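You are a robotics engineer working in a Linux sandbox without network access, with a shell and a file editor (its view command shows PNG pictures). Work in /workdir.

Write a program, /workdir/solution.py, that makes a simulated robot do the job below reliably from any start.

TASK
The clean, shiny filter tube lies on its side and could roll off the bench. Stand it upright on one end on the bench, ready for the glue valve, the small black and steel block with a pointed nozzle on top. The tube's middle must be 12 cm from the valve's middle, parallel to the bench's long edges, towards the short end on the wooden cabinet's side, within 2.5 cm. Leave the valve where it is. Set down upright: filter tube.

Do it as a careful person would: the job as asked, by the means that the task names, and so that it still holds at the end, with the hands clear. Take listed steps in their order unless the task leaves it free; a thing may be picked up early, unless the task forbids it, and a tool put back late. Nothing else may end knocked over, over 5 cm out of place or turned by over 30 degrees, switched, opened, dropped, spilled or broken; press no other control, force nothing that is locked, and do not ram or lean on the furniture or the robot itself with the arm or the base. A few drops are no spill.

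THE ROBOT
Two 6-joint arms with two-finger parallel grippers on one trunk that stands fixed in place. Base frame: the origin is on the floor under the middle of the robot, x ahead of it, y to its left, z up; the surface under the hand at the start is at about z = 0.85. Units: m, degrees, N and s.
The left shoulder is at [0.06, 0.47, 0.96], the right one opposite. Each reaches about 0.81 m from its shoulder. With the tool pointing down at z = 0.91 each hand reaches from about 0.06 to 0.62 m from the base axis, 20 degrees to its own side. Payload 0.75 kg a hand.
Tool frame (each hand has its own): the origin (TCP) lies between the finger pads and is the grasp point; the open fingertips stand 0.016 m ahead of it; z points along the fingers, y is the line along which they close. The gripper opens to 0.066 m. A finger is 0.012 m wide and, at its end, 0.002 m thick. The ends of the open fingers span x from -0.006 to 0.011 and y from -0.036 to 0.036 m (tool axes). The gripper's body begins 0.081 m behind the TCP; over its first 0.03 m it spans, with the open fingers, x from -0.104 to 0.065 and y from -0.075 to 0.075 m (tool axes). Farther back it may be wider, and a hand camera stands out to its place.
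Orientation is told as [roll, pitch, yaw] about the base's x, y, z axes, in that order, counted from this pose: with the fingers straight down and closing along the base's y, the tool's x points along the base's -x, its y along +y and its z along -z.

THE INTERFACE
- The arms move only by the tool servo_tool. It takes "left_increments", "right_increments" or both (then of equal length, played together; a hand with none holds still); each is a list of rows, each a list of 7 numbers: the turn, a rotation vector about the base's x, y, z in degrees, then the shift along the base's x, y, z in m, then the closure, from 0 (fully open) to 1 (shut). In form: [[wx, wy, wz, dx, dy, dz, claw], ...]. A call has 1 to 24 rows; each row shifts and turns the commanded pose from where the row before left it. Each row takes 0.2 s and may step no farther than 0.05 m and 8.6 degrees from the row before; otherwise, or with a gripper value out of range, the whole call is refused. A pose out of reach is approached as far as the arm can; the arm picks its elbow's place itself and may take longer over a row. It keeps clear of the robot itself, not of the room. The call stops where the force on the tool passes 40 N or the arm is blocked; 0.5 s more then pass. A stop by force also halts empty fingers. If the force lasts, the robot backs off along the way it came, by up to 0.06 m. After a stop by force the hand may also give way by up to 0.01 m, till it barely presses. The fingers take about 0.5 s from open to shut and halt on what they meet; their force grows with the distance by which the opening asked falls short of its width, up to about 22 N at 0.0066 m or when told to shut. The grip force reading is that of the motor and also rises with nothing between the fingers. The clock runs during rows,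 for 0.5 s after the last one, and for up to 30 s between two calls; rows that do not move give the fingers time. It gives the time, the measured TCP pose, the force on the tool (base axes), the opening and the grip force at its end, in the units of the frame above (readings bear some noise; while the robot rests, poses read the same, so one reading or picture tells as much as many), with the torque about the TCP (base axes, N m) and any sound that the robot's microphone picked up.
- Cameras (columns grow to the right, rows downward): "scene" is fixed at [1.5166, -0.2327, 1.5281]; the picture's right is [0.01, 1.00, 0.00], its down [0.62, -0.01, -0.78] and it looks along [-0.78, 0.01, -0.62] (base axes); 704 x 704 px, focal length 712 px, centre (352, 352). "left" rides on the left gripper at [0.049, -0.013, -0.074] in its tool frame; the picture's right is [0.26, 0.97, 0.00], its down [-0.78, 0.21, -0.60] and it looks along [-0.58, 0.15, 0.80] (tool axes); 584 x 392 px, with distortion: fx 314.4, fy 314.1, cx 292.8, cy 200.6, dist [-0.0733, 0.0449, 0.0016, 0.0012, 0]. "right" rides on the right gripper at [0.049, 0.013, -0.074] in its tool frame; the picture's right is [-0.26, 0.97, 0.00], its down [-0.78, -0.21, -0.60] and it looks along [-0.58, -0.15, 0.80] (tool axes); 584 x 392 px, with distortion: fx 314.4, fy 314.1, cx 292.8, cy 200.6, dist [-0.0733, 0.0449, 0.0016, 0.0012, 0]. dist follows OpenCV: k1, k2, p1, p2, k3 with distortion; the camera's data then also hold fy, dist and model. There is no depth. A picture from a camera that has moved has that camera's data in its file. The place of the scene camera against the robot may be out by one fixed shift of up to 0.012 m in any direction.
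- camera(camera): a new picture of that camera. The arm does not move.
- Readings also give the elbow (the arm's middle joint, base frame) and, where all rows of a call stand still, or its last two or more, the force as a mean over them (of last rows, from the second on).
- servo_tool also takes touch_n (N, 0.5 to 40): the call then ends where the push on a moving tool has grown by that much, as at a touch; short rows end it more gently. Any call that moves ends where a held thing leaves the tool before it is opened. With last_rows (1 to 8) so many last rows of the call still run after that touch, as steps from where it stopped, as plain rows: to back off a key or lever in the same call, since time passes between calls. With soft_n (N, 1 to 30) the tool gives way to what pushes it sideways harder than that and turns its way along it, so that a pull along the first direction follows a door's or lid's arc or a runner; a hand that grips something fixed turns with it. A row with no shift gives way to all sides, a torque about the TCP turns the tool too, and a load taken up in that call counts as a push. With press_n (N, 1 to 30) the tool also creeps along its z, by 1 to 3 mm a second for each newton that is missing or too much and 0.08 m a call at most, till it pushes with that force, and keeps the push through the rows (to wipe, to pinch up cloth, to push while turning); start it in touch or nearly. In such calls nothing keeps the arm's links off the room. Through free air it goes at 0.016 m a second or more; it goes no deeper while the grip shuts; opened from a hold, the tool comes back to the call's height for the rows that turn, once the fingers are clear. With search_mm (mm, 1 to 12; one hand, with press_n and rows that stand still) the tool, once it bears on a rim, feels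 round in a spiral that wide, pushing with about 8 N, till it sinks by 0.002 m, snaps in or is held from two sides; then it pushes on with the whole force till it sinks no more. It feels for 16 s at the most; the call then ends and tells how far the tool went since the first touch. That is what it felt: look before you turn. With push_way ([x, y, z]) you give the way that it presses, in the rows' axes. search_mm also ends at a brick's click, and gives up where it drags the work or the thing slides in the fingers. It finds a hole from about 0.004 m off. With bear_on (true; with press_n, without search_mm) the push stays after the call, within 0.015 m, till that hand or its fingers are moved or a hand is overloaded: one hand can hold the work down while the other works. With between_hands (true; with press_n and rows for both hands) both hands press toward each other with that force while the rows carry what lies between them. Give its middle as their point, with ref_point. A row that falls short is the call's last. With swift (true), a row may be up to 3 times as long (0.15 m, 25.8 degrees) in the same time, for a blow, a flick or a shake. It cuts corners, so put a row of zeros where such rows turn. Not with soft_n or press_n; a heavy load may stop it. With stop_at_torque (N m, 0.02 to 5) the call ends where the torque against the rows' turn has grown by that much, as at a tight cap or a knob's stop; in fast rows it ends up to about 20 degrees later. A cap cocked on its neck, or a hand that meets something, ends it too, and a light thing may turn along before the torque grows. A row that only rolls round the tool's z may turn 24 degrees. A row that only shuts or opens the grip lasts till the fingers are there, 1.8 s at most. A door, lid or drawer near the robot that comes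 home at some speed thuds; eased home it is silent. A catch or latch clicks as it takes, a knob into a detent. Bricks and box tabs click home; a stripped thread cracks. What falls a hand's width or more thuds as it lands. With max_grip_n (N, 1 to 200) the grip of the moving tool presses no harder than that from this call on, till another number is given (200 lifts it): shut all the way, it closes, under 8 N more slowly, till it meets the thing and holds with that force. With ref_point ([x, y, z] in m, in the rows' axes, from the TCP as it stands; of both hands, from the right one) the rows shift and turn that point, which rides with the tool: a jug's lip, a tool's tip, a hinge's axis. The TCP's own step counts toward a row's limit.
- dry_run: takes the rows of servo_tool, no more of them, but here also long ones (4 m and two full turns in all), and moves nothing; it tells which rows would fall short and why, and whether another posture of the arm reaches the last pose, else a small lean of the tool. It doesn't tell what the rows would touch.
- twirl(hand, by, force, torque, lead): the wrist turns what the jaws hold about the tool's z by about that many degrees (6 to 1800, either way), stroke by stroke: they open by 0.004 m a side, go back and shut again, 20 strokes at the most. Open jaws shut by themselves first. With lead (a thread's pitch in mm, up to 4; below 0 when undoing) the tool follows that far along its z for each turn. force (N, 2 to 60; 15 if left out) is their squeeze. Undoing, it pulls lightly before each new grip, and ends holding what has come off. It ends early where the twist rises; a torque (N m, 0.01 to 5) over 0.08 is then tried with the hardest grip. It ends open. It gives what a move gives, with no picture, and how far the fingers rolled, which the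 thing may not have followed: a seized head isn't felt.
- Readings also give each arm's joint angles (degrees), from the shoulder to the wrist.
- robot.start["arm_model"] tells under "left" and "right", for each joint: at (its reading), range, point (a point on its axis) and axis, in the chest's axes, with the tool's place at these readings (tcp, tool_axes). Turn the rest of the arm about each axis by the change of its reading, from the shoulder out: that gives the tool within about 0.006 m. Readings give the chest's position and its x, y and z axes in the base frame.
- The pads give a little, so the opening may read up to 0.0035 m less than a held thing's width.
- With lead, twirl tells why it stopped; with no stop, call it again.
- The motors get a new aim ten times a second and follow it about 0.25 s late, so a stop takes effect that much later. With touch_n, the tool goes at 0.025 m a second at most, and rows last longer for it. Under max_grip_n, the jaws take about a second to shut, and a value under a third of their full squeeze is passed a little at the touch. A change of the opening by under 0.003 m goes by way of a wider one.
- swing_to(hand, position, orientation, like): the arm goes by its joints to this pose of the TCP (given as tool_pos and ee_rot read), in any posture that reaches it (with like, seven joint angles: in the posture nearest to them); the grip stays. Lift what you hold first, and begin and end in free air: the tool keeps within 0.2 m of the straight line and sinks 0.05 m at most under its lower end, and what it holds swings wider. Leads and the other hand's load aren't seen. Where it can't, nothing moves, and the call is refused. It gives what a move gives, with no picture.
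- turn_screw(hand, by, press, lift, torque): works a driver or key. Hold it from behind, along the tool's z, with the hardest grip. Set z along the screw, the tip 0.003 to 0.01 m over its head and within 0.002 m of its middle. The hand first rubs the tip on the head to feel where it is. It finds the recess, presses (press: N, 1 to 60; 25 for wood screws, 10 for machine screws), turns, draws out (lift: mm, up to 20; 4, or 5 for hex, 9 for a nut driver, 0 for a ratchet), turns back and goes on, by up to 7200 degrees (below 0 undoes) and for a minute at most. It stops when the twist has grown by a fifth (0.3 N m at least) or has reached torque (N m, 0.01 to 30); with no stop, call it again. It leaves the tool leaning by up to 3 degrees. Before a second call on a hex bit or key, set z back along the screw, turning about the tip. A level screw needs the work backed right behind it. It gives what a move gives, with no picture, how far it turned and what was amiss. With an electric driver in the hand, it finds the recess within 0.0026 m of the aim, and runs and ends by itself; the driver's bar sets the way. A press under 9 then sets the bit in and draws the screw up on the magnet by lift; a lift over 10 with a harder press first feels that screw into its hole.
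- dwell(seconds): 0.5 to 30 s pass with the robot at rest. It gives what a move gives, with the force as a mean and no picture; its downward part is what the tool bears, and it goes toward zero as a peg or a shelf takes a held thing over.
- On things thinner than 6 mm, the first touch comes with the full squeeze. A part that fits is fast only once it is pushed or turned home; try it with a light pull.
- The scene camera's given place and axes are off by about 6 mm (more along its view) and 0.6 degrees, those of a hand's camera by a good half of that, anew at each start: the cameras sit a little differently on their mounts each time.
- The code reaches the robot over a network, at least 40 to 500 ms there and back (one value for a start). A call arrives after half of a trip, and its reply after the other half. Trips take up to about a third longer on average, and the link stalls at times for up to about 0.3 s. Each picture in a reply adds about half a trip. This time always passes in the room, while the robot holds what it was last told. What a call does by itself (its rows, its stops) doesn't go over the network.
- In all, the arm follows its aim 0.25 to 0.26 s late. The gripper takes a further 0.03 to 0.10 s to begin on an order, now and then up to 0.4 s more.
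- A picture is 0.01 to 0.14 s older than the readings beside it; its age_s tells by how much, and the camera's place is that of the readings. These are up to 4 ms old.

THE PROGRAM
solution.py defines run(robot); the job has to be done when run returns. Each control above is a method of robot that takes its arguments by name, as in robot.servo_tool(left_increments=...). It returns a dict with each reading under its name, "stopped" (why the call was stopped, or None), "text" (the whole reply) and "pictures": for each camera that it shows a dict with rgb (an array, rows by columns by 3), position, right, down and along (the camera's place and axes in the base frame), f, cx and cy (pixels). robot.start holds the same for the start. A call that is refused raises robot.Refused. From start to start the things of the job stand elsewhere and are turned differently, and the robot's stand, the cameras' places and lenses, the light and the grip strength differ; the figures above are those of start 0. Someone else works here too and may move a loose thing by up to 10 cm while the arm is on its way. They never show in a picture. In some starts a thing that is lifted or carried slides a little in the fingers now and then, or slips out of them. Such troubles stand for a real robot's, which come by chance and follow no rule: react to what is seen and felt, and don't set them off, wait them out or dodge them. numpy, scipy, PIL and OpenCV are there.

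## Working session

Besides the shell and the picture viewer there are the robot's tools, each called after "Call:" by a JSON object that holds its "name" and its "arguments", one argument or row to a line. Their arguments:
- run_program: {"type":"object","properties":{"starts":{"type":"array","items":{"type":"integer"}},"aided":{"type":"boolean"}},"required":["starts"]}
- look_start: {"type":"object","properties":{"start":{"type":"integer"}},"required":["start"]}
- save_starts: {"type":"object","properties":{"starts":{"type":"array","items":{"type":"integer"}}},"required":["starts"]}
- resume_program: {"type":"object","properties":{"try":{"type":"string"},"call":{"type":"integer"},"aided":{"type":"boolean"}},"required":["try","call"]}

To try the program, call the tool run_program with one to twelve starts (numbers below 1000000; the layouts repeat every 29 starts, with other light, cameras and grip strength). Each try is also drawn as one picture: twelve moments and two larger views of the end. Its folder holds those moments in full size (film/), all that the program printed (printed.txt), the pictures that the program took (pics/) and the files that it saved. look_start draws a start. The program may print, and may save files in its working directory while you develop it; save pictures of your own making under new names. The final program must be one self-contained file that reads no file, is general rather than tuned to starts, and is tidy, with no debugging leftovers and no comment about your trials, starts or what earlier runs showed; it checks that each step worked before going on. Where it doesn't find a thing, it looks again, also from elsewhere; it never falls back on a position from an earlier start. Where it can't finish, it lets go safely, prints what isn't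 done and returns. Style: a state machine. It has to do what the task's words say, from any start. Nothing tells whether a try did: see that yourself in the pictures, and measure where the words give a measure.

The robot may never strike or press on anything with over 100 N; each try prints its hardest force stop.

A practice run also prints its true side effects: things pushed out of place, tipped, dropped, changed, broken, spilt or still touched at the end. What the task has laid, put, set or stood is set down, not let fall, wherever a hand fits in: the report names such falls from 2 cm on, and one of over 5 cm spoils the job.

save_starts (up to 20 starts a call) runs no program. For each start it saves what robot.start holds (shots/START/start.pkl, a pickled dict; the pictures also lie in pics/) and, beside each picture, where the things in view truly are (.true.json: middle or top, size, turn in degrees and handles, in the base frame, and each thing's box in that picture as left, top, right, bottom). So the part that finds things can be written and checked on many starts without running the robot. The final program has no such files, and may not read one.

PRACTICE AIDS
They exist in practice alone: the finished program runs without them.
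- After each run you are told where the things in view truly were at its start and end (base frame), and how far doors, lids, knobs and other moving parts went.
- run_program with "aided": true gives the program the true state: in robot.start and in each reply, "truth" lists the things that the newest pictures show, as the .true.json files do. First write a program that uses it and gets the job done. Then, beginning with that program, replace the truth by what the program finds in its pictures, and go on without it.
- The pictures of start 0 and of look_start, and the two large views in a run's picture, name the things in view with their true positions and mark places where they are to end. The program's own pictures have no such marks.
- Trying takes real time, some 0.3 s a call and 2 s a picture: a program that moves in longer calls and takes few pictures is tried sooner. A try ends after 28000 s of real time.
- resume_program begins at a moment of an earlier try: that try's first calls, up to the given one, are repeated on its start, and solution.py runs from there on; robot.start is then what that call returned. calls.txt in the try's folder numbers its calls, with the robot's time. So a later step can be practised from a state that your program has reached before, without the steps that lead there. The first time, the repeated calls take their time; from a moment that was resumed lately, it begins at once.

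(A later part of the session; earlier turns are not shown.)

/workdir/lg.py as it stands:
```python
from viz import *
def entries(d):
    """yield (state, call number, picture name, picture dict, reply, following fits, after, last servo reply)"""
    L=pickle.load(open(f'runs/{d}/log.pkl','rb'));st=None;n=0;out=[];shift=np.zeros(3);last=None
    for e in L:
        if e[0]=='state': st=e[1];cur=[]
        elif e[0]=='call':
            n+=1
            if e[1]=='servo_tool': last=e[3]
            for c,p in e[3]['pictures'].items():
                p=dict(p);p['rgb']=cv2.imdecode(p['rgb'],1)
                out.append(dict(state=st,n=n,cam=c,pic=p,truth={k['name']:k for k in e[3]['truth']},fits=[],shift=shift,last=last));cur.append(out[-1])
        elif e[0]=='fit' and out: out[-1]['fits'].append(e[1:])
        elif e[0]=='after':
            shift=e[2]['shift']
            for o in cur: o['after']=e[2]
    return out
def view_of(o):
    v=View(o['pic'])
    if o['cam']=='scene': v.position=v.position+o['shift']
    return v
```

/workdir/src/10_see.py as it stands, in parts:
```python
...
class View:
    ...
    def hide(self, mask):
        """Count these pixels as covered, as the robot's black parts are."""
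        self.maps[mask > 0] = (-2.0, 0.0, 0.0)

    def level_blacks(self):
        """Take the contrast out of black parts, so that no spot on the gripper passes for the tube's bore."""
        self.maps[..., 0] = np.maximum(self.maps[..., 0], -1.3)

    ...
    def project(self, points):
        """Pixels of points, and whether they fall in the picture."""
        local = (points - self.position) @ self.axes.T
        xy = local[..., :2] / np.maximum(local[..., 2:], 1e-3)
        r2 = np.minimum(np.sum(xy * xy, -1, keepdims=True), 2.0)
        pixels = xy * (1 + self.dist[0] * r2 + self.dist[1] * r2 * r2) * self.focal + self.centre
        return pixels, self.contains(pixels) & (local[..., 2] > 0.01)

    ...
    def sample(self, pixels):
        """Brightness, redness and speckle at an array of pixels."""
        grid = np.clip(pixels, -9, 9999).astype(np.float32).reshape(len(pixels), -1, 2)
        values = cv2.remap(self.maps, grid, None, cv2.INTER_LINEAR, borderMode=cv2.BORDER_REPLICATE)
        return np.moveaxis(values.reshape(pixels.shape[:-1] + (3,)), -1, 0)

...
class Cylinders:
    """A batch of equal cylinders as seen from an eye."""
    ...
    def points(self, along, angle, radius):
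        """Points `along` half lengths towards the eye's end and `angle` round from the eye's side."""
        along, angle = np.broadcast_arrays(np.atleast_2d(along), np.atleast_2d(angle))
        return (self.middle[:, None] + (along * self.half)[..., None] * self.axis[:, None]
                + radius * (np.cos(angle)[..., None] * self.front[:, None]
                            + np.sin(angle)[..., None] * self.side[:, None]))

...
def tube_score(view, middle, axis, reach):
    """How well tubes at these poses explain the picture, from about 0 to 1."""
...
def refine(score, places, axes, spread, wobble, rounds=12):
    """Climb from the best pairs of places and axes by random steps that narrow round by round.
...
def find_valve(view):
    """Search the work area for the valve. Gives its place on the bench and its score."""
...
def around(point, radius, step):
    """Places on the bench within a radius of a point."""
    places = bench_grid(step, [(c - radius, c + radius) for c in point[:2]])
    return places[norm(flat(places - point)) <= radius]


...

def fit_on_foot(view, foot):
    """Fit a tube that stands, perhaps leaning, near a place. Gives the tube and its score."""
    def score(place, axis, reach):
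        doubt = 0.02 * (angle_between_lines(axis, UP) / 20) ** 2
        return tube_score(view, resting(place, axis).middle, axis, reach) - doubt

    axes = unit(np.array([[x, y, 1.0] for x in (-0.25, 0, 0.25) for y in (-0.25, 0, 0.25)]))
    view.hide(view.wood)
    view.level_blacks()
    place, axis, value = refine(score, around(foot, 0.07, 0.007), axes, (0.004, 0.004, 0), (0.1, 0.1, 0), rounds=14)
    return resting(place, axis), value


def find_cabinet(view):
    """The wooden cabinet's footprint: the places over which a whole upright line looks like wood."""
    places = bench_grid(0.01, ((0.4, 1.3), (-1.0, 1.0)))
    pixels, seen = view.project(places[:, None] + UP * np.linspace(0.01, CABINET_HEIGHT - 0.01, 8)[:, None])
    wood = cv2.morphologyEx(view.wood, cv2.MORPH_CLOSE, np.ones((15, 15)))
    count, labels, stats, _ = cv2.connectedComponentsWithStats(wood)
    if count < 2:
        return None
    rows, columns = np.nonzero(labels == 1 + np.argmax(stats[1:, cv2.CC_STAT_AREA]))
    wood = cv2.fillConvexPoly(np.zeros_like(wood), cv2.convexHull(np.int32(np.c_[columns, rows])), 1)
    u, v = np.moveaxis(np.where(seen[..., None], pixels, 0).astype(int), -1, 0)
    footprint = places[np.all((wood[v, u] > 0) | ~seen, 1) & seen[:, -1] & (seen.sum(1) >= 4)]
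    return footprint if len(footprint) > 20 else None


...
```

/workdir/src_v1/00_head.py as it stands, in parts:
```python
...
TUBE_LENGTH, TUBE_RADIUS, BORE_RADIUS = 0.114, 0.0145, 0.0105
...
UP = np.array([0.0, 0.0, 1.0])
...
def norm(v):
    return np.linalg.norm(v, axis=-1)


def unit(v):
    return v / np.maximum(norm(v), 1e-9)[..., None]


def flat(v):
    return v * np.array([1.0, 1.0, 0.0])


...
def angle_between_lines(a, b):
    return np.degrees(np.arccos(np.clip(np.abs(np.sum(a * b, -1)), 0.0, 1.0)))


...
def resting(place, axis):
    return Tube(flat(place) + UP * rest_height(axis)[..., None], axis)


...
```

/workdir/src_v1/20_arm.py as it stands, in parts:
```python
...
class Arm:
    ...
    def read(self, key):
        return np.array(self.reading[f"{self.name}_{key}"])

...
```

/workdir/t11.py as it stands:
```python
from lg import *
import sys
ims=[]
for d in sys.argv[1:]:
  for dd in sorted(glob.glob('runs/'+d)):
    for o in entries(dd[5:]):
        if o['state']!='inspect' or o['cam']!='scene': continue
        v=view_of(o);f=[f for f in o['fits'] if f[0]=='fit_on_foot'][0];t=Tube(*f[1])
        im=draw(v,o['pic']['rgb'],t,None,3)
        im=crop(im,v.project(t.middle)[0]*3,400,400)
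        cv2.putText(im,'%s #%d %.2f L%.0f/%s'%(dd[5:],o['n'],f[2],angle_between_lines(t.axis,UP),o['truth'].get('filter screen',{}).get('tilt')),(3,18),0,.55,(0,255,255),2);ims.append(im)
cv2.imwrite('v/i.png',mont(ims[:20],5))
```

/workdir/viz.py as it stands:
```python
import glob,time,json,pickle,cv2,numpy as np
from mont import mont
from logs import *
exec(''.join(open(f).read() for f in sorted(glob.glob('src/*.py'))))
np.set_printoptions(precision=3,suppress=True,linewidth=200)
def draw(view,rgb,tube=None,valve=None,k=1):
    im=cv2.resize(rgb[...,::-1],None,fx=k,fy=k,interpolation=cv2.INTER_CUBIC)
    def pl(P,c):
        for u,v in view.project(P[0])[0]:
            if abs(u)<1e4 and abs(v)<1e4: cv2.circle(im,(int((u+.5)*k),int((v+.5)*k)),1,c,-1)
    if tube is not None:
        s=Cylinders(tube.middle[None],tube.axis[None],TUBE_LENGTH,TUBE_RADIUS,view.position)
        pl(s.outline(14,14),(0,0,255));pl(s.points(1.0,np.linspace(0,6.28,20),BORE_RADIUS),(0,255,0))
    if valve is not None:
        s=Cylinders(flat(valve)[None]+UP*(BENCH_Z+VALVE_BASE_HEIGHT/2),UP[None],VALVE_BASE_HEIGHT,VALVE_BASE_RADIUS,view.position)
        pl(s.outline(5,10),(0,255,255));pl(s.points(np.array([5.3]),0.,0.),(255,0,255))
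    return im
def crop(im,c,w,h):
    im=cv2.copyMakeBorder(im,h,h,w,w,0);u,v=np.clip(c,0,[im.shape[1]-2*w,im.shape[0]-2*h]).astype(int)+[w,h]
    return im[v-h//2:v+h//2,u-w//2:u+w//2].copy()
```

Call:
{"name": "run_program", "arguments": {
  "starts": [29,30,31,32,34,35,36,39],
  "aided": true
}}

```text
start 29: the program ran to its end; ended at 303 s after 223 calls; force stops 0; side effects: none; picture: runs/010_start29/film.png
truly, at the start (base frame, m): filter screen middle [0.443, 0.07, 0.864], turned -90.0 degrees; bench middle top [0.8, -0.18, 0.85], turned -90.0 degrees; glue valve nozzle middle [0.552, -0.132, 0.935], turned -90.0 degrees; glue valve middle [0.552, -0.131, 0.886], turned -90.0 degrees; seals drawer middle [0.815, 0.189, 0.987], slid to 0.0 (shut 0.0, open 0.19); ink pad middle [0.6, 0.595, 0.858], turned -90.0 degrees; discs drawer middle [0.815, 0.189, 0.896], slid to 0.0 (shut 0.0, open 0.19)
truly, at the end (base frame, m): filter screen middle [0.56, -0.009, 0.907], turned 2.0 degrees; bench middle top [0.8, -0.18, 0.85], turned -90.0 degrees; glue valve nozzle middle [0.552, -0.132, 0.935], turned -90.0 degrees; glue valve middle [0.552, -0.131, 0.886], turned -90.0 degrees
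truly, parts that move: seals drawer slides from 0 (shut) to 190 (open) mm: 0 at the start, 0 to 0 on the way, 0 at the end; discs drawer slides from 0 (shut) to 190 (open) mm: 0 at the start, 0 to 0 on the way, 0 at the end; needle case lid turns from 0 (shut) to 170 (open) degrees: -0 at the start, -0 to -0 on the way, -0 at the end; needle case lid turns from 0 (shut) to 170 (open) degrees: -0 at the start, -0 to -0 on the way, -0 at the end; needle case lid turns from 0 (shut) to 170 (open) degrees: -0 at the start, -0 to -0 on the way, -0 at the end; nozzle case lid turns from 0 (shut) to 170 (open) degrees: -0 at the start, -0 to -0 on the way, -0 at the end
tweak 25 0.0
Done: the filter tube stands 9 mm from its place beside the valve.
surv plan appr plan appr alig grip carr set_ insp carr set_ rele surv plan appr plan appr alig grip carr set_ insp carr set_ rele surv plan appr plan appr alig grip carr set_ insp carr set_ insp rele surv

start 30: the program ran to its end; ended at 133 s after 134 calls; force stops 0; side effects: none; picture: runs/010_start30/film.png
truly, at the start (base frame, m): filter screen middle [0.443, 0.12, 0.864], turned -90.0 degrees; bench middle top [0.8, -0.13, 0.85], turned -90.0 degrees; glue valve nozzle middle [0.492, -0.053, 0.935], turned -90.0 degrees; glue valve middle [0.492, -0.052, 0.886], turned -90.0 degrees
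truly, at the end (base frame, m): filter screen middle [0.49, 0.083, 0.907], turned -23.0 degrees; bench middle top [0.8, -0.13, 0.85], turned -90.0 degrees; parts scale tare button middle [0.524, -0.6, 0.869], slid to -0.0 (shut 0.0, open 0.002); glue valve nozzle middle [0.492, -0.053, 0.935], turned -90.0 degrees
truly, parts that move: parts scale tare button slides from 0 (shut) to 2 (open) mm: -0 at the start, -0 to -0 on the way, -0 at the end; discs drawer slides from 0 (shut) to 190 (open) mm: 0 at the start, 0 to 0 on the way, 0 at the end; seals drawer slides from 0 (shut) to 190 (open) mm: 0 at the start, 0 to 0 on the way, 0 at the end; needle case lid turns from 0 (shut) to 170 (open) degrees: -0 at the start, -0 to -0 on the way, -0 at the end; needles drawer slides from 0 (shut) to 190 (open) mm: 0 at the start, 0 to 0 on the way, 0 at the end; needle case lid turns from 0 (shut) to 170 (open) degrees: -0 at the start, -0 to -0 on the way, -0 at the end; needle case lid turns from 0 (shut) to 170 (open) degrees: -0 at the start, -0 to -0 on the way, -0 at the end; returns drawer slides from 0 (shut) to 190 (open) mm: 0 at the start, 0 to 0 on the way, 0 at the end
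tweak 15 0
Done: the filter tube stands 4 mm from its place beside the valve.
surv plan appr alig grip carr set_ insp carr set_ rele surv plan appr alig grip carr set_ insp carr set_ insp rele surv

start 31: the program ran to its end; ended at 176 s after 147 calls; force stops 0; side effects: none; picture: runs/010_start31/film.png
truly, at the start (base frame, m): filter screen middle [0.443, 0.12, 0.864], turned -90.0 degrees; bench middle top [0.8, -0.13, 0.85], turned -90.0 degrees; glue valve nozzle middle [0.557, -0.108, 0.935], turned -90.0 degrees; glue valve middle [0.557, -0.107, 0.886], turned -90.0 degrees
truly, at the end (base frame, m): filter screen middle [0.556, 0.015, 0.907], turned -131.0 degrees; bench middle top [0.8, -0.13, 0.85], turned -90.0 degrees; parts scale tare button middle [0.524, -0.6, 0.869], slid to -0.0 (shut 0.0, open 0.002); glue valve nozzle middle [0.557, -0.108, 0.935], turned -90.0 degrees
truly, parts that move: parts scale tare button slides from 0 (shut) to 2 (open) mm: -0 at the start, -0 to -0 on the way, -0 at the end; discs drawer slides from 0 (shut) to 190 (open) mm: 0 at the start, 0 to 0 on the way, 0 at the end; seals drawer slides from 0 (shut) to 190 (open) mm: 0 at the start, 0 to 0 on the way, 0 at the end; needles drawer slides from 0 (shut) to 190 (open) mm: 0 at the start, 0 to 0 on the way, 0 at the end; returns drawer slides from 0 (shut) to 190 (open) mm: 0 at the start, 0 to 0 on the way, 0 at the end; needle case lid turns from 0 (shut) to 170 (open) degrees: -0 at the start, -0 to -0 on the way, -0 at the end; screens drawer slides from 0 (shut) to 190 (open) mm: 0 at the start, 0 to 0 on the way, 0 at the end; coils drawer slides from 0 (shut) to 190 (open) mm: 0 at the start, 0 to 0 on the way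, 0 at the end
tweak -15 0
Done: the filter tube stands 5 mm from its place beside the valve.
surv plan appr plan appr plan appr plan appr alig grip carr set_ rele surv plan appr alig grip carr set_ insp carr set_ insp carr set_ insp rele surv

start 32: the program ran to its end; ended at 125 s after 115 calls; force stops 0; side effects: none; picture: runs/010_start32/film.png
truly, at the start (base frame, m): filter screen middle [0.493, 0.12, 0.864], turned -90.0 degrees; bench middle top [0.85, -0.13, 0.85], turned -90.0 degrees; glue valve nozzle middle [0.598, -0.086, 0.935], turned -90.0 degrees; glue valve middle [0.598, -0.085, 0.886], turned -90.0 degrees
truly, at the end (base frame, m): filter screen middle [0.596, 0.029, 0.907], turned 44.0 degrees; bench middle top [0.85, -0.13, 0.85], turned -90.0 degrees
truly, parts that move: discs drawer slides from 0 (shut) to 190 (open) mm: 0 at the start, 0 to 0 on the way, 0 at the end; seals drawer slides from 0 (shut) to 190 (open) mm: 0 at the start, 0 to 0 on the way, 0 at the end; needle case lid turns from 0 (shut) to 170 (open) degrees: -0 at the start, -0 to -0 on the way, -0 at the end; needles drawer slides from 0 (shut) to 190 (open) mm: 0 at the start, 0 to 0 on the way, 0 at the end; needle case lid turns from 0 (shut) to 170 (open) degrees: -0 at the start, -0 to -0 on the way, -0 at the end; needle case lid turns from 0 (shut) to 170 (open) degrees: -0 at the start, -0 to -0 on the way, -0 at the end; nozzle case lid turns from 0 (shut) to 170 (open) degrees: -0 at the start, -0 to -0 on the way, -0 at the end
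tweak 25 0.0
Done: the filter tube stands 9 mm from its place beside the valve.
surv plan appr alig grip carr set_ insp carr set_ rele surv plan appr alig grip carr set_ insp rele surv

start 34: the program ran to its end; ended at 126 s after 121 calls; force stops 0; side effects: none; picture: runs/010_start34/film.png
truly, at the start (base frame, m): filter screen middle [0.443, 0.12, 0.864], turned -90.0 degrees; bench middle top [0.8, -0.13, 0.85], turned -90.0 degrees; glue valve nozzle middle [0.561, -0.094, 0.935], turned -90.0 degrees; glue valve middle [0.561, -0.093, 0.886], turned -90.0 degrees
truly, at the end (base frame, m): filter screen middle [0.559, 0.032, 0.907], turned 42.0 degrees; bench middle top [0.8, -0.13, 0.85], turned -90.0 degrees; parts scale tare button middle [0.524, -0.6, 0.869], slid to -0.0 (shut 0.0, open 0.002); glue valve nozzle middle [0.561, -0.094, 0.935], turned -90.0 degrees
truly, parts that move: parts scale tare button slides from 0 (shut) to 2 (open) mm: -0 at the start, -0 to -0 on the way, -0 at the end; discs drawer slides from 0 (shut) to 190 (open) mm: 0 at the start, 0 to 0 on the way, 0 at the end; seals drawer slides from 0 (shut) to 190 (open) mm: 0 at the start, 0 to 0 on the way, 0 at the end; needle case lid turns from 0 (shut) to 170 (open) degrees: -0 at the start, -0 to -0 on the way, -0 at the end; needle case lid turns from 0 (shut) to 170 (open) degrees: -0 at the start, -0 to -0 on the way, -0 at the end; needle case lid turns from 0 (shut) to 170 (open) degrees: -0 at the start, -0 to -0 on the way, -0 at the end; nozzle case lid turns from 0 (shut) to 170 (open) degrees: -0 at the start, -0 to -0 on the way, -0 at the end; needle case lid turns from 0 (shut) to 170 (open) degrees: -0 at the start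, -0 to -0 on the way, -0 at the end
tweak -25 0
Done: the filter tube stands 3 mm from its place beside the valve.
surv plan appr alig grip carr set_ rele surv plan appr alig grip carr set_ insp carr set_ insp rele surv

start 35: the program ran to its end; ended at 110 s after 81 calls; force stops 0; side effects: none; picture: runs/010_start35/film.png
truly, at the start (base frame, m): filter screen middle [0.493, 0.12, 0.864], turned -90.0 degrees; bench middle top [0.85, -0.13, 0.85], turned -90.0 degrees; glue valve nozzle middle [0.545, -0.118, 0.935], turned -90.0 degrees; glue valve middle [0.545, -0.117, 0.886], turned -90.0 degrees
truly, at the end (base frame, m): 
truly, parts that move: discs drawer slides from 0 (shut) to 190 (open) mm: 0 at the start, 0 to 0 on the way, 0 at the end; seals drawer slides from 0 (shut) to 190 (open) mm: 0 at the start, 0 to 0 on the way, 0 at the end; needle case lid turns from 0 (shut) to 170 (open) degrees: -0 at the start, -0 to -0 on the way, -0 at the end; needle case lid turns from 0 (shut) to 170 (open) degrees: -0 at the start, -0 to -0 on the way, -0 at the end; nozzle case lid turns from 0 (shut) to 170 (open) degrees: -0 at the start, -0 to -0 on the way, -0 at the end; needle case lid turns from 0 (shut) to 170 (open) degrees: -0 at the start, -0 to -0 on the way, -0 at the end
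tweak 15 0
Done: the filter tube stands 9 mm from its place beside the valve.
surv plan appr plan appr plan appr plan appr alig grip carr set_ insp carr set_ insp rele surv

start 36: the program ran to its end; ended at 124 s after 123 calls; force stops 0; side effects: none; picture: runs/010_start36/film.png
truly, at the start (base frame, m): filter screen middle [0.493, 0.12, 0.864], turned -90.0 degrees; bench middle top [0.85, -0.13, 0.85], turned -90.0 degrees; glue valve nozzle middle [0.621, -0.052, 0.935], turned -90.0 degrees; glue valve middle [0.621, -0.051, 0.886], turned -90.0 degrees; ink pad middle [0.65, 0.645, 0.858], turned -90.0 degrees; seals drawer middle [0.865, 0.239, 0.987], slid to 0.0 (shut 0.0, open 0.19); coils drawer middle [0.863, 0.439, 0.987], slid to 0.0 (shut 0.0, open 0.19)
truly, at the end (base frame, m): filter screen middle [0.628, 0.073, 0.907], turned 57.0 degrees; bench middle top [0.85, -0.13, 0.85], turned -90.0 degrees
truly, parts that move: seals drawer slides from 0 (shut) to 190 (open) mm: 0 at the start, 0 to 0 on the way, 0 at the end; coils drawer slides from 0 (shut) to 190 (open) mm: 0 at the start, 0 to 0 on the way, 0 at the end; discs drawer slides from 0 (shut) to 190 (open) mm: 0 at the start, 0 to 0 on the way, 0 at the end; needle case lid turns from 0 (shut) to 170 (open) degrees: -0 at the start, -0 to -0 on the way, -0 at the end; needles drawer slides from 0 (shut) to 190 (open) mm: 0 at the start, 0 to 0 on the way, 0 at the end; needle case lid turns from 0 (shut) to 170 (open) degrees: -0 at the start, -0 to -0 on the way, -0 at the end; needle case lid turns from 0 (shut) to 170 (open) degrees: -0 at the start, -0 to -0 on the way, -0 at the end; nozzle case lid turns from 0 (shut) to 170 (open) degrees: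 -0 at the start, -0 to -0 on the way, -0 at the end
tweak -25 0
Done: the filter tube stands 10 mm from its place beside the valve.
surv plan appr alig grip carr set_ rele surv plan appr alig grip carr set_ insp carr set_ insp rele surv

start 39: the program ran to its end; ended at 159 s after 124 calls; force stops 0; side effects: none; picture: runs/010_start39/film.png
truly, at the start (base frame, m): filter screen middle [0.493, 0.12, 0.864], turned -90.0 degrees; bench middle top [0.85, -0.13, 0.85], turned -90.0 degrees; glue valve nozzle middle [0.579, -0.288, 0.935], turned -90.0 degrees; glue valve middle [0.579, -0.287, 0.886], turned -90.0 degrees; rubber stamp middle [0.57, 0.78, 0.889], turned -85.0 degrees; ink pad middle [0.65, 0.645, 0.858], turned -90.0 degrees; stock card middle [0.66, 0.775, 0.85], its own corners [[0.62, 0.837, 0.85], [0.624, 0.71, 0.85], [0.7, 0.713, 0.85], [0.696, 0.84, 0.85]], 100% lying open
truly, at the end (base frame, m): filter screen middle [0.581, -0.166, 0.907], turned 105.0 degrees; bench middle top [0.85, -0.13, 0.85], turned -90.0 degrees; glue valve nozzle middle [0.579, -0.288, 0.935], turned -90.0 degrees; glue valve middle [0.579, -0.287, 0.886], turned -90.0 degrees
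truly, parts that move: coils drawer slides from 0 (shut) to 190 (open) mm: 0 at the start, 0 to 0 on the way, 0 at the end; screens drawer slides from 0 (shut) to 190 (open) mm: 0 at the start, 0 to 0 on the way, 0 at the end; discs drawer slides from 0 (shut) to 190 (open) mm: 0 at the start, 0 to 0 on the way, 0 at the end; seals drawer slides from 0 (shut) to 190 (open) mm: 0 at the start, 0 to 0 on the way, 0 at the end; needle case lid turns from 0 (shut) to 170 (open) degrees: -0 at the start, -0 to -0 on the way, -0 at the end; needle case lid turns from 0 (shut) to 170 (open) degrees: -0 at the start, -0 to -0 on the way, -0 at the end; needle case lid turns from 0 (shut) to 170 (open) degrees: -0 at the start, -0 to -0 on the way, -0 at the end; needle case lid turns from 0 (shut) to 170 (open) degrees: -0 at the start, -0 to -0 on the way, -0 at the end
tweak 10 -0.025
Done: the filter tube stands 5 mm from its place beside the valve.
surv plan appr plan appr alig grip carr set_ rele surv plan appr alig grip carr set_ insp carr set_ insp rele surv
```

```bash
cd /workdir; python show.py '010_start*' | grep -E "runs/|CARRY|INSPECT|RELEASE|RECOVER|!!|GRIP" | sed -E 's/([0-9.]+\/-?[0-9]+ ){3,}//' | cut -c1-200
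```

```text
runs/010_start29
  GRIP | #19 t27 p(444 91 17) w27.4 T(443 82 15) y1 t90
  CARRY left c0.6 th60 (575 16 57) lean0 az-71 | #24 t38 p(575 20 126) w27.4 T(567 11 119) y-42 t23
  INSPECT T(565 12 58) y-42 t23 valve (574 -104) 0.86; _foot (593 33 58) lean22 0.69; shift(10 15)
  CARRY left c4.1 th80 (450 60 14) yaw0 tilt0 az-180 | #48 t69 p(432 60 57) w27.4 T(430 50 56) y2 t94
  RELEASE | #74 t101 p(233 370 246) w66.3 T(429 48 15) y4 t90
  GRIP | #92 t126 p(427 65 15) w27.7 T(429 49 14) y4 t90
  CARRY left c0.7 th60 (572 16 57) lean0 az-72 | #96 t134 p(573 20 119) w27.7 T(566 7 105) y-37 t5
  INSPECT T(564 8 58) y-38 t4 valve (572 -104) 0.86; _foot (536 60 58) lean21 0.54; shift(56 -15)
  CARRY left c5.2 th78 (390 0 14) yaw-15 tilt0 az-180 | #119 t166 p(371 7 55) w27.7 T(372 -8 50) y-18 t71
  RELEASE | #145 t199 p(236 370 241) w65.8 T(365 -20 15) y-30 t90
  GRIP | #167 t229 p(368 2 13) w27.2 T(366 -20 15) y-30 t90
  CARRY left c0.7 th60 (578 9 57) lean0 az-72 | #172 t242 p(577 12 112) w27.2 T(569 1 97) y-87 t4
  INSPECT T(570 1 58) y-86 t4 valve (578 -112) 0.86; _foot (594 16 58) lean2 0.68; shift(13 8)
  CARRY left c0.5 th60 (561 -0 57) lean0 az-73 | #193 t264 p(562 5 111) w27.2 T(554 -6 96) y-89 t6
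  INSPECT T(553 -7 58) y-88 t8 valve (561 -120) 0.86; _foot (560 1 58) lean4 0.61; shift(13 8)
  RELEASE | #222 t302 p(232 372 246) w66.0 T(560 -9 57) y-88 t0
runs/010_start30
  GRIP | #16 t18 p(427 118 19) w28.0 T(443 122 15) y0 t90
  CARRY left c0.2 th52 (495 75 57) lean0 az-102 | #20 t25 p(498 79 122) w27.9 T(495 77 104) y88 t15
  INSPECT T(492 76 59) y88 t16 valve (496 -45) 0.79; _foot (501 73 59) lean17 0.77; shift(-8 15)
  CARRY left c4.3 th70 (390 90 14) yaw0 tilt0 az-180 | #41 t45 p(370 91 55) w28.0 T(387 96 50) y-1 t88
  RELEASE | #65 t67 p(236 368 235) w65.5 T(387 94 15) y-1 t90
  GRIP | #82 t85 p(370 87 15) w27.5 T(386 89 15) y-1 t90
  CARRY left c0.2 th52 (494 73 57) lean0 az-102 | #86 t92 p(496 75 121) w27.7 T(492 73 106) y68 t2
  INSPECT T(491 72 57) y67 t1 valve (496 -47) 0.79; _foot (498 61 58) lean2 0.78; shift(-7 18)
  CARRY left c0.0 th52 (493 84 57) lean0 az-102 | #106 t108 p(494 88 112) w27.8 T(491 85 98) y67 t1
  INSPECT T(490 83 57) y67 t0 valve (492 -35) 0.79; _foot (494 85 57) lean2 0.73; shift(-7 18)
  RELEASE | #133 t133 p(232 370 246) w65.7 T(490 83 57) y67 t0
runs/010_start31
  GRIP | #27 t36 p(518 65 20) w27.5 T(519 49 15) y-74 t90
  CARRY left c5.6 th75 (420 60 14) yaw75 tilt0 az-180 | #30 t42 p(429 78 54) w27.5 T(425 65 46) y52 t76
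  RELEASE | #54 t69 p(233 370 244) w66.2 T(407 70 15) y75 t90
  GRIP | #69 t88 p(405 45 10) w27.6 T(409 70 15) y76 t90
  CARRY right c1.4 th60 (553 11 57) lean0 az4 | #74 t99 p(549 13 118) w27.6 T(545 21 99) y-56 t176
  INSPECT T(543 20 58) y-55 t176 valve (554 -108) 0.53; _foot (545 17 58) lean5 0.70; shift(2 2)
  CARRY right c1.1 th60 (556 3 57) lean0 az4 | #96 t120 p(552 5 109) w27.6 T(548 13 90) y-56 t174
  INSPECT T(548 13 58) y-56 t172 valve (562 -120) 0.62; _foot (551 3 59) lean9 0.69; shift(9 7)
  CARRY right c1.7 th59 (563 7 57) lean0 az13 | #118 t141 p(560 7 107) w27.5 T(554 14 89) y-42 t178
  INSPECT T(554 13 58) y-42 t177 valve (350 -176) 0.53; _foot (566 7 58) lean5 0.69; shift(9 7)
  RELEASE | #146 t176 p(232 -371 246) w66.0 T(556 15 57) y-41 t180
runs/010_start32
  GRIP | #16 t18 p(481 123 19) w27.2 T(493 122 15) y-1 t90
  CARRY left c0.2 th52 (608 42 57) lean0 az-58 | #21 t26 p(606 46 104) w27.2 T(601 40 85) y-48 t28
  INSPECT T(599 39 57) y-48 t29 valve (607 -78) 0.91; _foot (614 41 57) lean27 0.75; shift(4 17)
  CARRY left c3.8 th79 (480 90 14) yaw0 tilt0 az-180 | #43 t49 p(460 90 58) w27.2 T(473 90 54) y0 t91
  RELEASE | #68 t73 p(235 368 243) w66.0 T(472 91 14) y0 t90
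  GRIP | #85 t90 p(458 90 14) w27.6 T(472 85 14) y2 t90
  CARRY left c0.2 th52 (604 39 57) lean0 az-58 | #90 t101 p(603 42 98) w27.6 T(599 32 79) y-45 t5
  INSPECT T(597 30 57) y-46 t2 valve (604 -81) 0.91; _foot (605 33 58) lean3 0.65; shift(11 4)
  RELEASE | #114 t125 p(231 372 247) w66.0 T(596 29 57) y-46 t0
runs/010_start34
  GRIP | #17 t19 p(434 113 21) w27.4 T(443 121 15) y0 t90
  CARRY left c4.0 th77 (390 -30 14) yaw-30 tilt0 az-180 | #20 t25 p(377 -22 59) w27.4 T(382 -22 52) y-24 t67
  RELEASE | #41 t48 p(234 372 241) w65.4 T(382 -22 15) y-29 t90
  GRIP | #58 t66 p(374 -21 21) w27.2 T(385 -18 15) y-29 t90
  CARRY left c0.2 th52 (563 18 57) lean0 az-72 | #63 t76 p(562 21 103) w27.4 T(568 22 100) y-50 t4
  INSPECT T(569 23 57) y-49 t2 valve (562 -102) 0.83; _foot (577 7 57) lean2 0.67; shift(-14 13)
  CARRY left c0.0 th52 (549 30 57) lean0 az-72 | #87 t95 p(549 31 118) w27.8 T(557 32 115) y-49 t2
  INSPECT T(559 33 57) y-48 t1 valve (549 -90) 0.83; _foot (553 27 57) lean2 0.67; shift(-14 13)
  RELEASE | #120 t126 p(232 372 242) w66.0 T(559 32 57) y-48 t0
runs/010_start35
  GRIP | #25 t39 p(479 194 20) w27.4 T(481 182 15) y-73 t90
  CARRY left c0.3 th52 (549 -1 57) lean0 az-14 | #30 t50 p(545 -0 105) w27.5 T(557 -8 94) y-47 t174
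  INSPECT T(557 -11 58) y-48 t177 valve (549 -121) 0.76; _foot (563 -19 58) lean6 0.69; shift(-7 14)
  CARRY left c0.1 th52 (538 11 57) lean0 az-14 | #50 t70 p(535 10 111) w27.5 T(548 1 100) y-47 t179
  INSPECT T(548 2 57) y-48 t180 valve (537 -109) 0.77; _foot (544 5 58) lean4 0.69; shift(-7 14)
  RELEASE | #80 t109 p(232 372 246) w65.3 
runs/010_start36
  GRIP | #16 t18 p(491 123 18) w27.5 T(493 122 14) y1 t90
  CARRY left c4.0 th77 (480 90 14) yaw15 tilt0 az-180 | #19 t22 p(463 83 66) w27.5 T(463 82 61) y20 t68
  RELEASE | #42 t45 p(234 371 247) w65.5 T(463 85 15) y16 t90
  GRIP | #58 t62 p(458 86 19) w27.3 T(462 87 15) y16 t90
  CARRY left c0.2 th52 (640 80 57) lean0 az-54 | #63 t72 p(638 83 111) w27.3 T(641 81 107) y-33 t2
  INSPECT T(642 82 57) y-32 t0 valve (635 -39) 0.79; _foot (657 90 58) lean3 0.76; shift(-9 6)
  CARRY left c0.0 th52 (622 71 57) lean0 az-55 | #88 t92 p(623 76 120) w27.3 T(627 74 116) y-34 t2
  INSPECT T(627 73 57) y-33 t1 valve (623 -48) 0.79; _foot (630 72 57) lean1 0.74; shift(-9 6)
  RELEASE | #122 t123 p(233 370 247) w65.9 T(628 73 57) y-33 t0
runs/010_start39
  GRIP | #20 t32 p(506 104 21) w27.0 T(491 112 15) y-3 t90
  CARRY left c3.9 th60 (450 30 14) yaw15 tilt0 az-180 | #24 t38 p(428 24 65) w26.2 T(417 29 58) y13 t101
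  RELEASE | #46 t64 p(234 371 247) w66.2 T(421 30 15) y16 t90
  GRIP | #62 t84 p(413 23 16) w27.7 T(421 30 14) y16 t90
  CARRY right c0.4 th52 (594 -157 57) lean0 az0 | #67 t96 p(591 -157 107) w27.7 T(595 -153 99) y11 t3
  INSPECT T(595 -154 58) y12 t3 valve (596 -277) 0.83; _foot (608 -147 58) lean6 0.71; shift(9 27)
  CARRY right c0.3 th56 (580 -168 57) lean0 az0 | #93 t122 p(576 -166 114) w27.7 T(580 -162 107) y15 t5
  INSPECT T(578 -163 58) y15 t4 valve (582 -288) 0.84; _foot (577 -167 57) lean0 0.72; shift(9 27)
  RELEASE | #123 t158 p(232 -370 239) w66.2 T(581 -166 57) y15 t0
```

```bash
cd /workdir; python t11.py '010_start29' '010_start31' '010_start32' 009_start9 009_start22 009_start25
```

```text
(no output)
```

View /workdir/v/i.png

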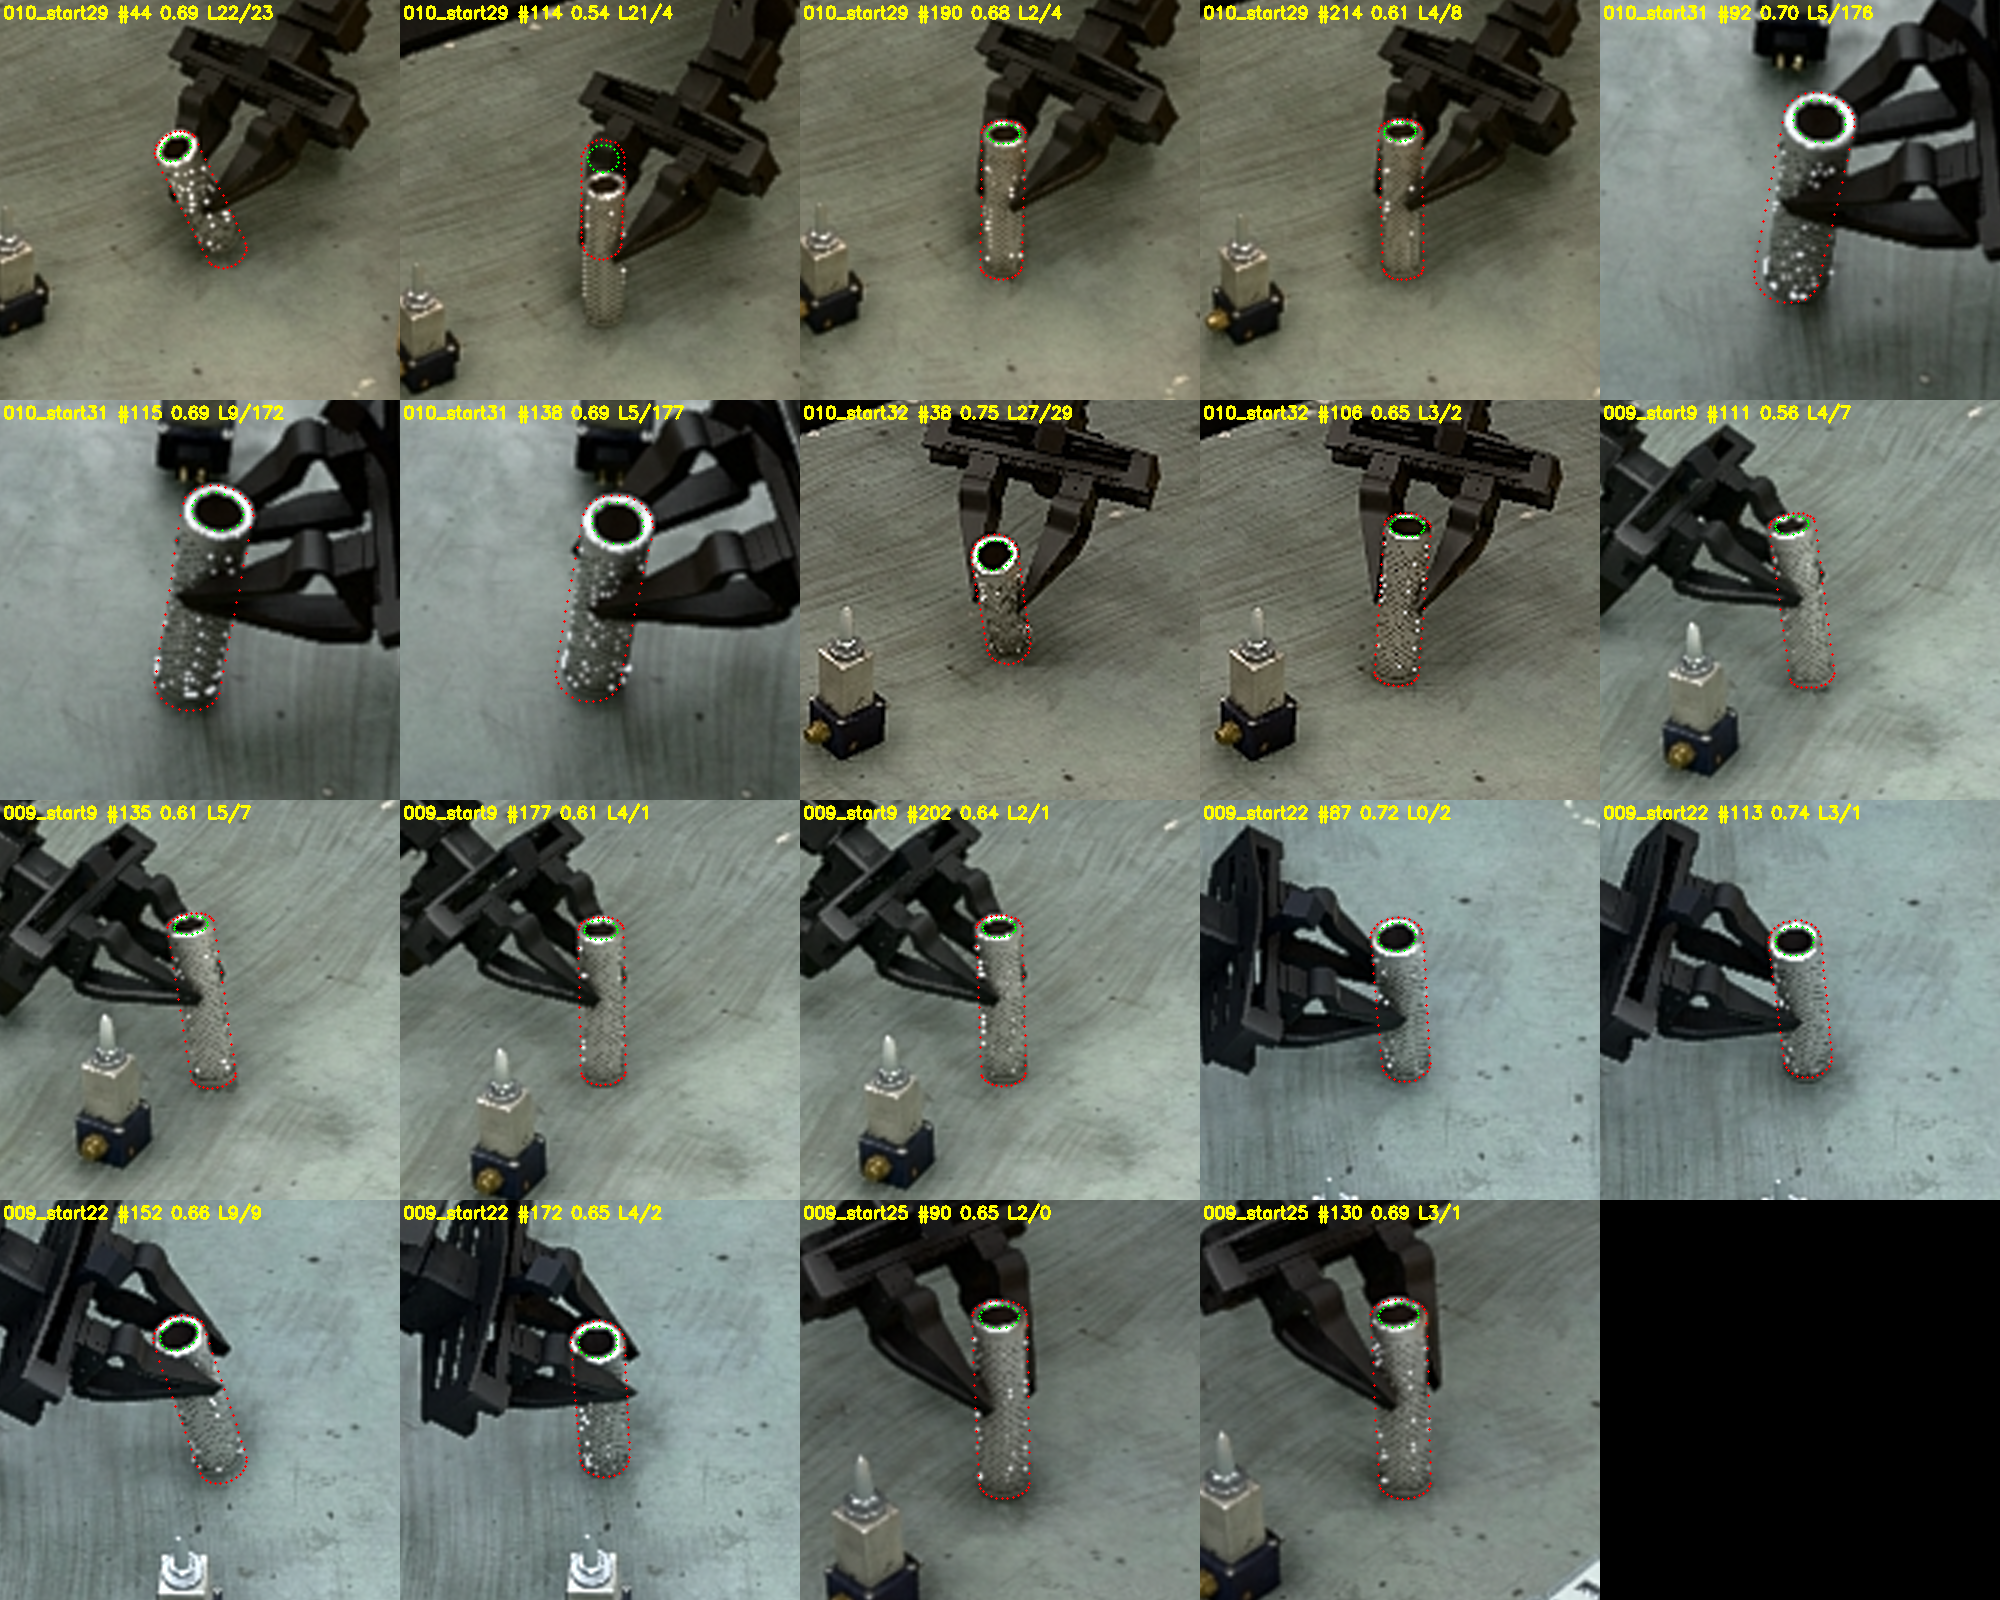

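```bash
cd /workdir; cat > b2.py <<'E'
from lg import *
import sys,glob,multiprocessing as mp,os
def load():
    D=[]
    for d in sorted(glob.glob('runs/0*')):
        if not os.path.exists(d+'/log.pkl') or d[5:8]<'006': continue
        for o in entries(d[5:]):
            T=o['truth'].get('filter screen');V=o['truth'].get('glue valve')
            if T and V and any(f[0]=='fit_on_foot' for f in o['fits']): D.append((d[5:],o))
    return D
def one(a):
    d,o=a;T=o['truth']['filter screen'];V=o['truth']['glue valve'];c=np.array(T['centre'])
    v=view_of(o);vp,vs=find_valve(v)
    arm=o['after']['way'][1];p=np.array(o['last'][arm+'_tool_pos'])
    out=[]
    for off in ([0,0,0],[.012,-.012,0],[-.012,.012,0]):
        v=view_of(o)
        t,s=fit_on_foot(v,p+off)
        e=(t.middle-vp)-(c-V['centre']) if vs>.65 else np.zeros(3)
        out.append((d,o['n'],s,norm(e[:2])*1000,angle_between_lines(t.axis,UP),min(T['tilt'],180-T['tilt']),norm(flat(t.middle-p-off))*1000))
    return out
if __name__=='__main__':
    cv2.setNumThreads(1)
    r=sum(mp.Pool().map(one,load()),[])
    A=np.array([x[2:] for x in r],float);le=A[:,2]-A[:,3]
    print(len(r),'score',np.percentile(A[:,0],[0,10,50]),'err',np.percentile(A[:,1],[50,90,100]),'lean err',np.percentile(le,[0,10,50,90,100]),'rms',np.sqrt(np.mean(le**2)),'from expected',np.percentile(A[::3,4],[50,90,100]))
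    for x in r:
        if x[3]>10 or abs(x[4]-x[5])>4.5 or x[2]<.54: print('   ',x[:2],np.round(x[2:],2))
E
export OMP_NUM_THREADS=1; python b2.py
python - <<'E'
s=open('src/10_see.py').read()
old=s[s.index('def fit_on_foot'):s.index('def find_cabinet')]
new='''def fit_on_foot(view, expected):
    """Fit a tube that stands, perhaps leaning, near a place, with its bright rim up."""
    def score(place, axis, reach):
        middle = resting(place, axis).middle
        rim = Cylinders(middle, axis, TUBE_LENGTH, TUBE_RADIUS, view.position).points(
            1.0, np.linspace(0, 2 * np.pi, 16, endpoint=False), (BORE_RADIUS + TUBE_RADIUS) / 2)
        shine = np.tanh(view.sample(view.project(rim)[0])[0]).mean(1)
        doubt = 0.02 * (angle_between_lines(axis, UP) / 20) ** 2 + (norm(flat(place - expected)) / 0.1) ** 4
        return tube_score(view, middle, axis, reach) + 0.15 * shine - doubt

    axes = unit(np.array([[x, y, 1.0] for x in (-0.25, 0, 0.25) for y in (-0.25, 0, 0.25)]))
    view.hide(view.wood)
    view.level_blacks()
    place, axis, value = refine(score, around(expected, 0.06, 0.005), axes, (0.004, 0.004, 0), (0.1, 0.1, 0), rounds=14)
    return resting(place, axis), value


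'''
open('src/10_see.py','w').write(s.replace(old,new))
E
python b2.py
```

```text
258 score [0.519 0.597 0.669] err [ 3.843 10.006 53.635] lean err [-3.835 -1.776  0.567  2.901 17.193] rms 2.531416156673024 from expected [ 8.352 22.455 53.018]
    ('006_start4', 72) [ 0.76 11.92  1.77  1.    8.99]
    ('006_start4', 72) [ 0.76 11.97  1.78  1.   16.35]
    ('006_start4', 72) [ 0.76 11.96  1.74  1.   21.77]
    ('008_start18', 59) [ 0.67 11.26  2.81  0.   10.14]
    ('008_start18', 59) [ 0.67 11.29  2.99  0.   15.04]
    ('008_start18', 59) [ 0.67 11.14  3.11  0.   23.44]
    ('008_start9', 80) [0.53 0.86 5.7  7.   5.81]
    ('008_start9', 80) [ 0.53  0.94  5.76  7.   12.97]
    ('008_start9', 80) [ 0.53  1.06  5.87  7.   22.  ]
    ('009_start20', 95) [0.53 3.61 3.23 5.   9.43]
    ('009_start20', 95) [ 0.53  3.4   2.32  5.   20.7 ]
    ('009_start20', 95) [ 0.53  3.53  2.98  5.   19.33]
    ('009_start21', 96) [0.52 5.19 3.11 4.   6.81]
    ('009_start21', 96) [ 0.52  5.13  3.12  4.   22.58]
    ('009_start21', 96) [ 0.52  5.11  3.26  4.   12.53]
    ('009_start23', 99) [ 0.57 12.59  6.45  6.    8.32]
    ('009_start23', 99) [ 0.57 12.53  6.45  6.   19.04]
    ('009_start23', 99) [ 0.57 12.62  6.62  6.   18.9 ]
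    ('009_start23', 121) [ 0.57 10.83  3.57  2.    5.95]
    ('009_start23', 121) [ 0.57 11.02  3.65  2.   10.89]
    ('009_start24', 108) [0.6  3.3  5.45 0.   3.14]
    ('009_start24', 108) [ 0.6   3.32  5.46  0.   17.04]
    ('009_start24', 108) [ 0.6   3.16  5.28  0.   17.62]
    ('010_start29', 114) [ 0.54 53.58 21.11  4.   53.02]
    ('010_start29', 114) [ 0.54 53.63 21.19  4.   70.04]
    ('010_start29', 114) [ 0.54 53.57 21.08  4.   36.07]
    ('010_start30', 37) [ 0.77 11.96 16.99 16.    6.95]
    ('010_start30', 37) [ 0.77 13.42 15.67 16.    9.67]
    ('010_start30', 37) [ 0.77 13.33 15.63 16.   24.66]
    ('010_start30', 103) [ 0.78 15.65  2.46  1.   14.22]
    ('010_start30', 103) [ 0.78 15.67  2.5   1.    9.76]
    ('010_start30', 103) [ 0.78 15.59  2.43  1.   29.7 ]
    ('010_start30', 126) [ 0.73 15.31  1.56  0.    2.07]
    ('010_start30', 126) [ 0.73 15.32  1.59  0.   15.96]
    ('010_start30', 126) [ 0.73 15.36  1.57  0.   18.2 ]
    ('010_start34', 112) [ 0.67 10.63  1.6   1.    4.53]
    ('010_start34', 112) [ 0.67 10.6   1.59  1.   12.47]
    ('010_start34', 112) [ 0.67 10.37  1.5   1.   21.24]
258 score [0.474 0.581 0.692] err [ 3.899  8.981 15.652] lean err [-3.883 -1.839  0.451  2.231  3.932] rms 1.602743707300141 from expected [ 8.394 21.703 29.766]
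    ('006_start4', 72) [ 0.81 12.12  1.81  1.    9.09]
    ('006_start4', 72) [ 0.81 11.99  1.71  1.   16.41]
    ('006_start4', 72) [ 0.81 11.93  1.7   1.   21.75]
    ('008_start18', 59) [ 0.67 12.98  1.15  0.   11.54]
    ('008_start18', 59) [ 0.67 13.02  1.01  0.   14.27]
    ('008_start18', 59) [ 0.66 11.36  2.88  0.   23.66]
    ('008_start9', 80) [0.52 0.75 5.45 7.   5.66]
    ('008_start9', 80) [ 0.52  0.71  5.3   7.   13.4 ]
    ('008_start9', 80) [ 0.51  0.7   5.39  7.   21.41]
    ('009_start21', 96) [0.48 5.1  3.19 4.   6.67]
    ('009_start21', 96) [ 0.47  5.15  3.31  4.   22.54]
    ('009_start21', 96) [ 0.48  5.14  3.25  4.   12.49]
    ('009_start23', 99) [ 0.56 12.6   6.66  6.    8.41]
    ('009_start23', 99) [ 0.56 12.3   6.29  6.   19.22]
    ('009_start23', 99) [ 0.56 12.58  6.64  6.   18.85]
    ('010_start29', 114) [ 0.53  5.75  2.07  4.   13.69]
    ('010_start29', 114) [ 0.53  5.4   2.04  4.   22.21]
    ('010_start29', 114) [ 0.53  5.29  2.18  4.   21.63]
    ('010_start30', 37) [ 0.84 13.5  15.52 16.    8.13]
    ('010_start30', 37) [ 0.84 13.28 15.62 16.    9.84]
    ('010_start30', 37) [ 0.84 13.49 15.57 16.   24.82]
    ('010_start30', 103) [ 0.83 15.51  2.36  1.   14.08]
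    ('010_start30', 103) [ 0.83 15.61  2.44  1.    9.74]
    ('010_start30', 103) [ 0.82 15.65  2.4   1.   29.77]
    ('010_start30', 126) [ 0.77 15.32  1.58  0.    2.08]
    ('010_start30', 126) [ 0.77 15.38  1.56  0.   15.87]
    ('010_start30', 126) [ 0.77 15.31  1.53  0.   18.19]
    ('010_start34', 112) [ 0.7  10.71  1.84  1.    4.61]
    ('010_start34', 112) [ 0.7  10.81  1.8   1.   12.32]
    ('010_start34', 112) [ 0.7  10.27  1.45  1.   21.11]
```

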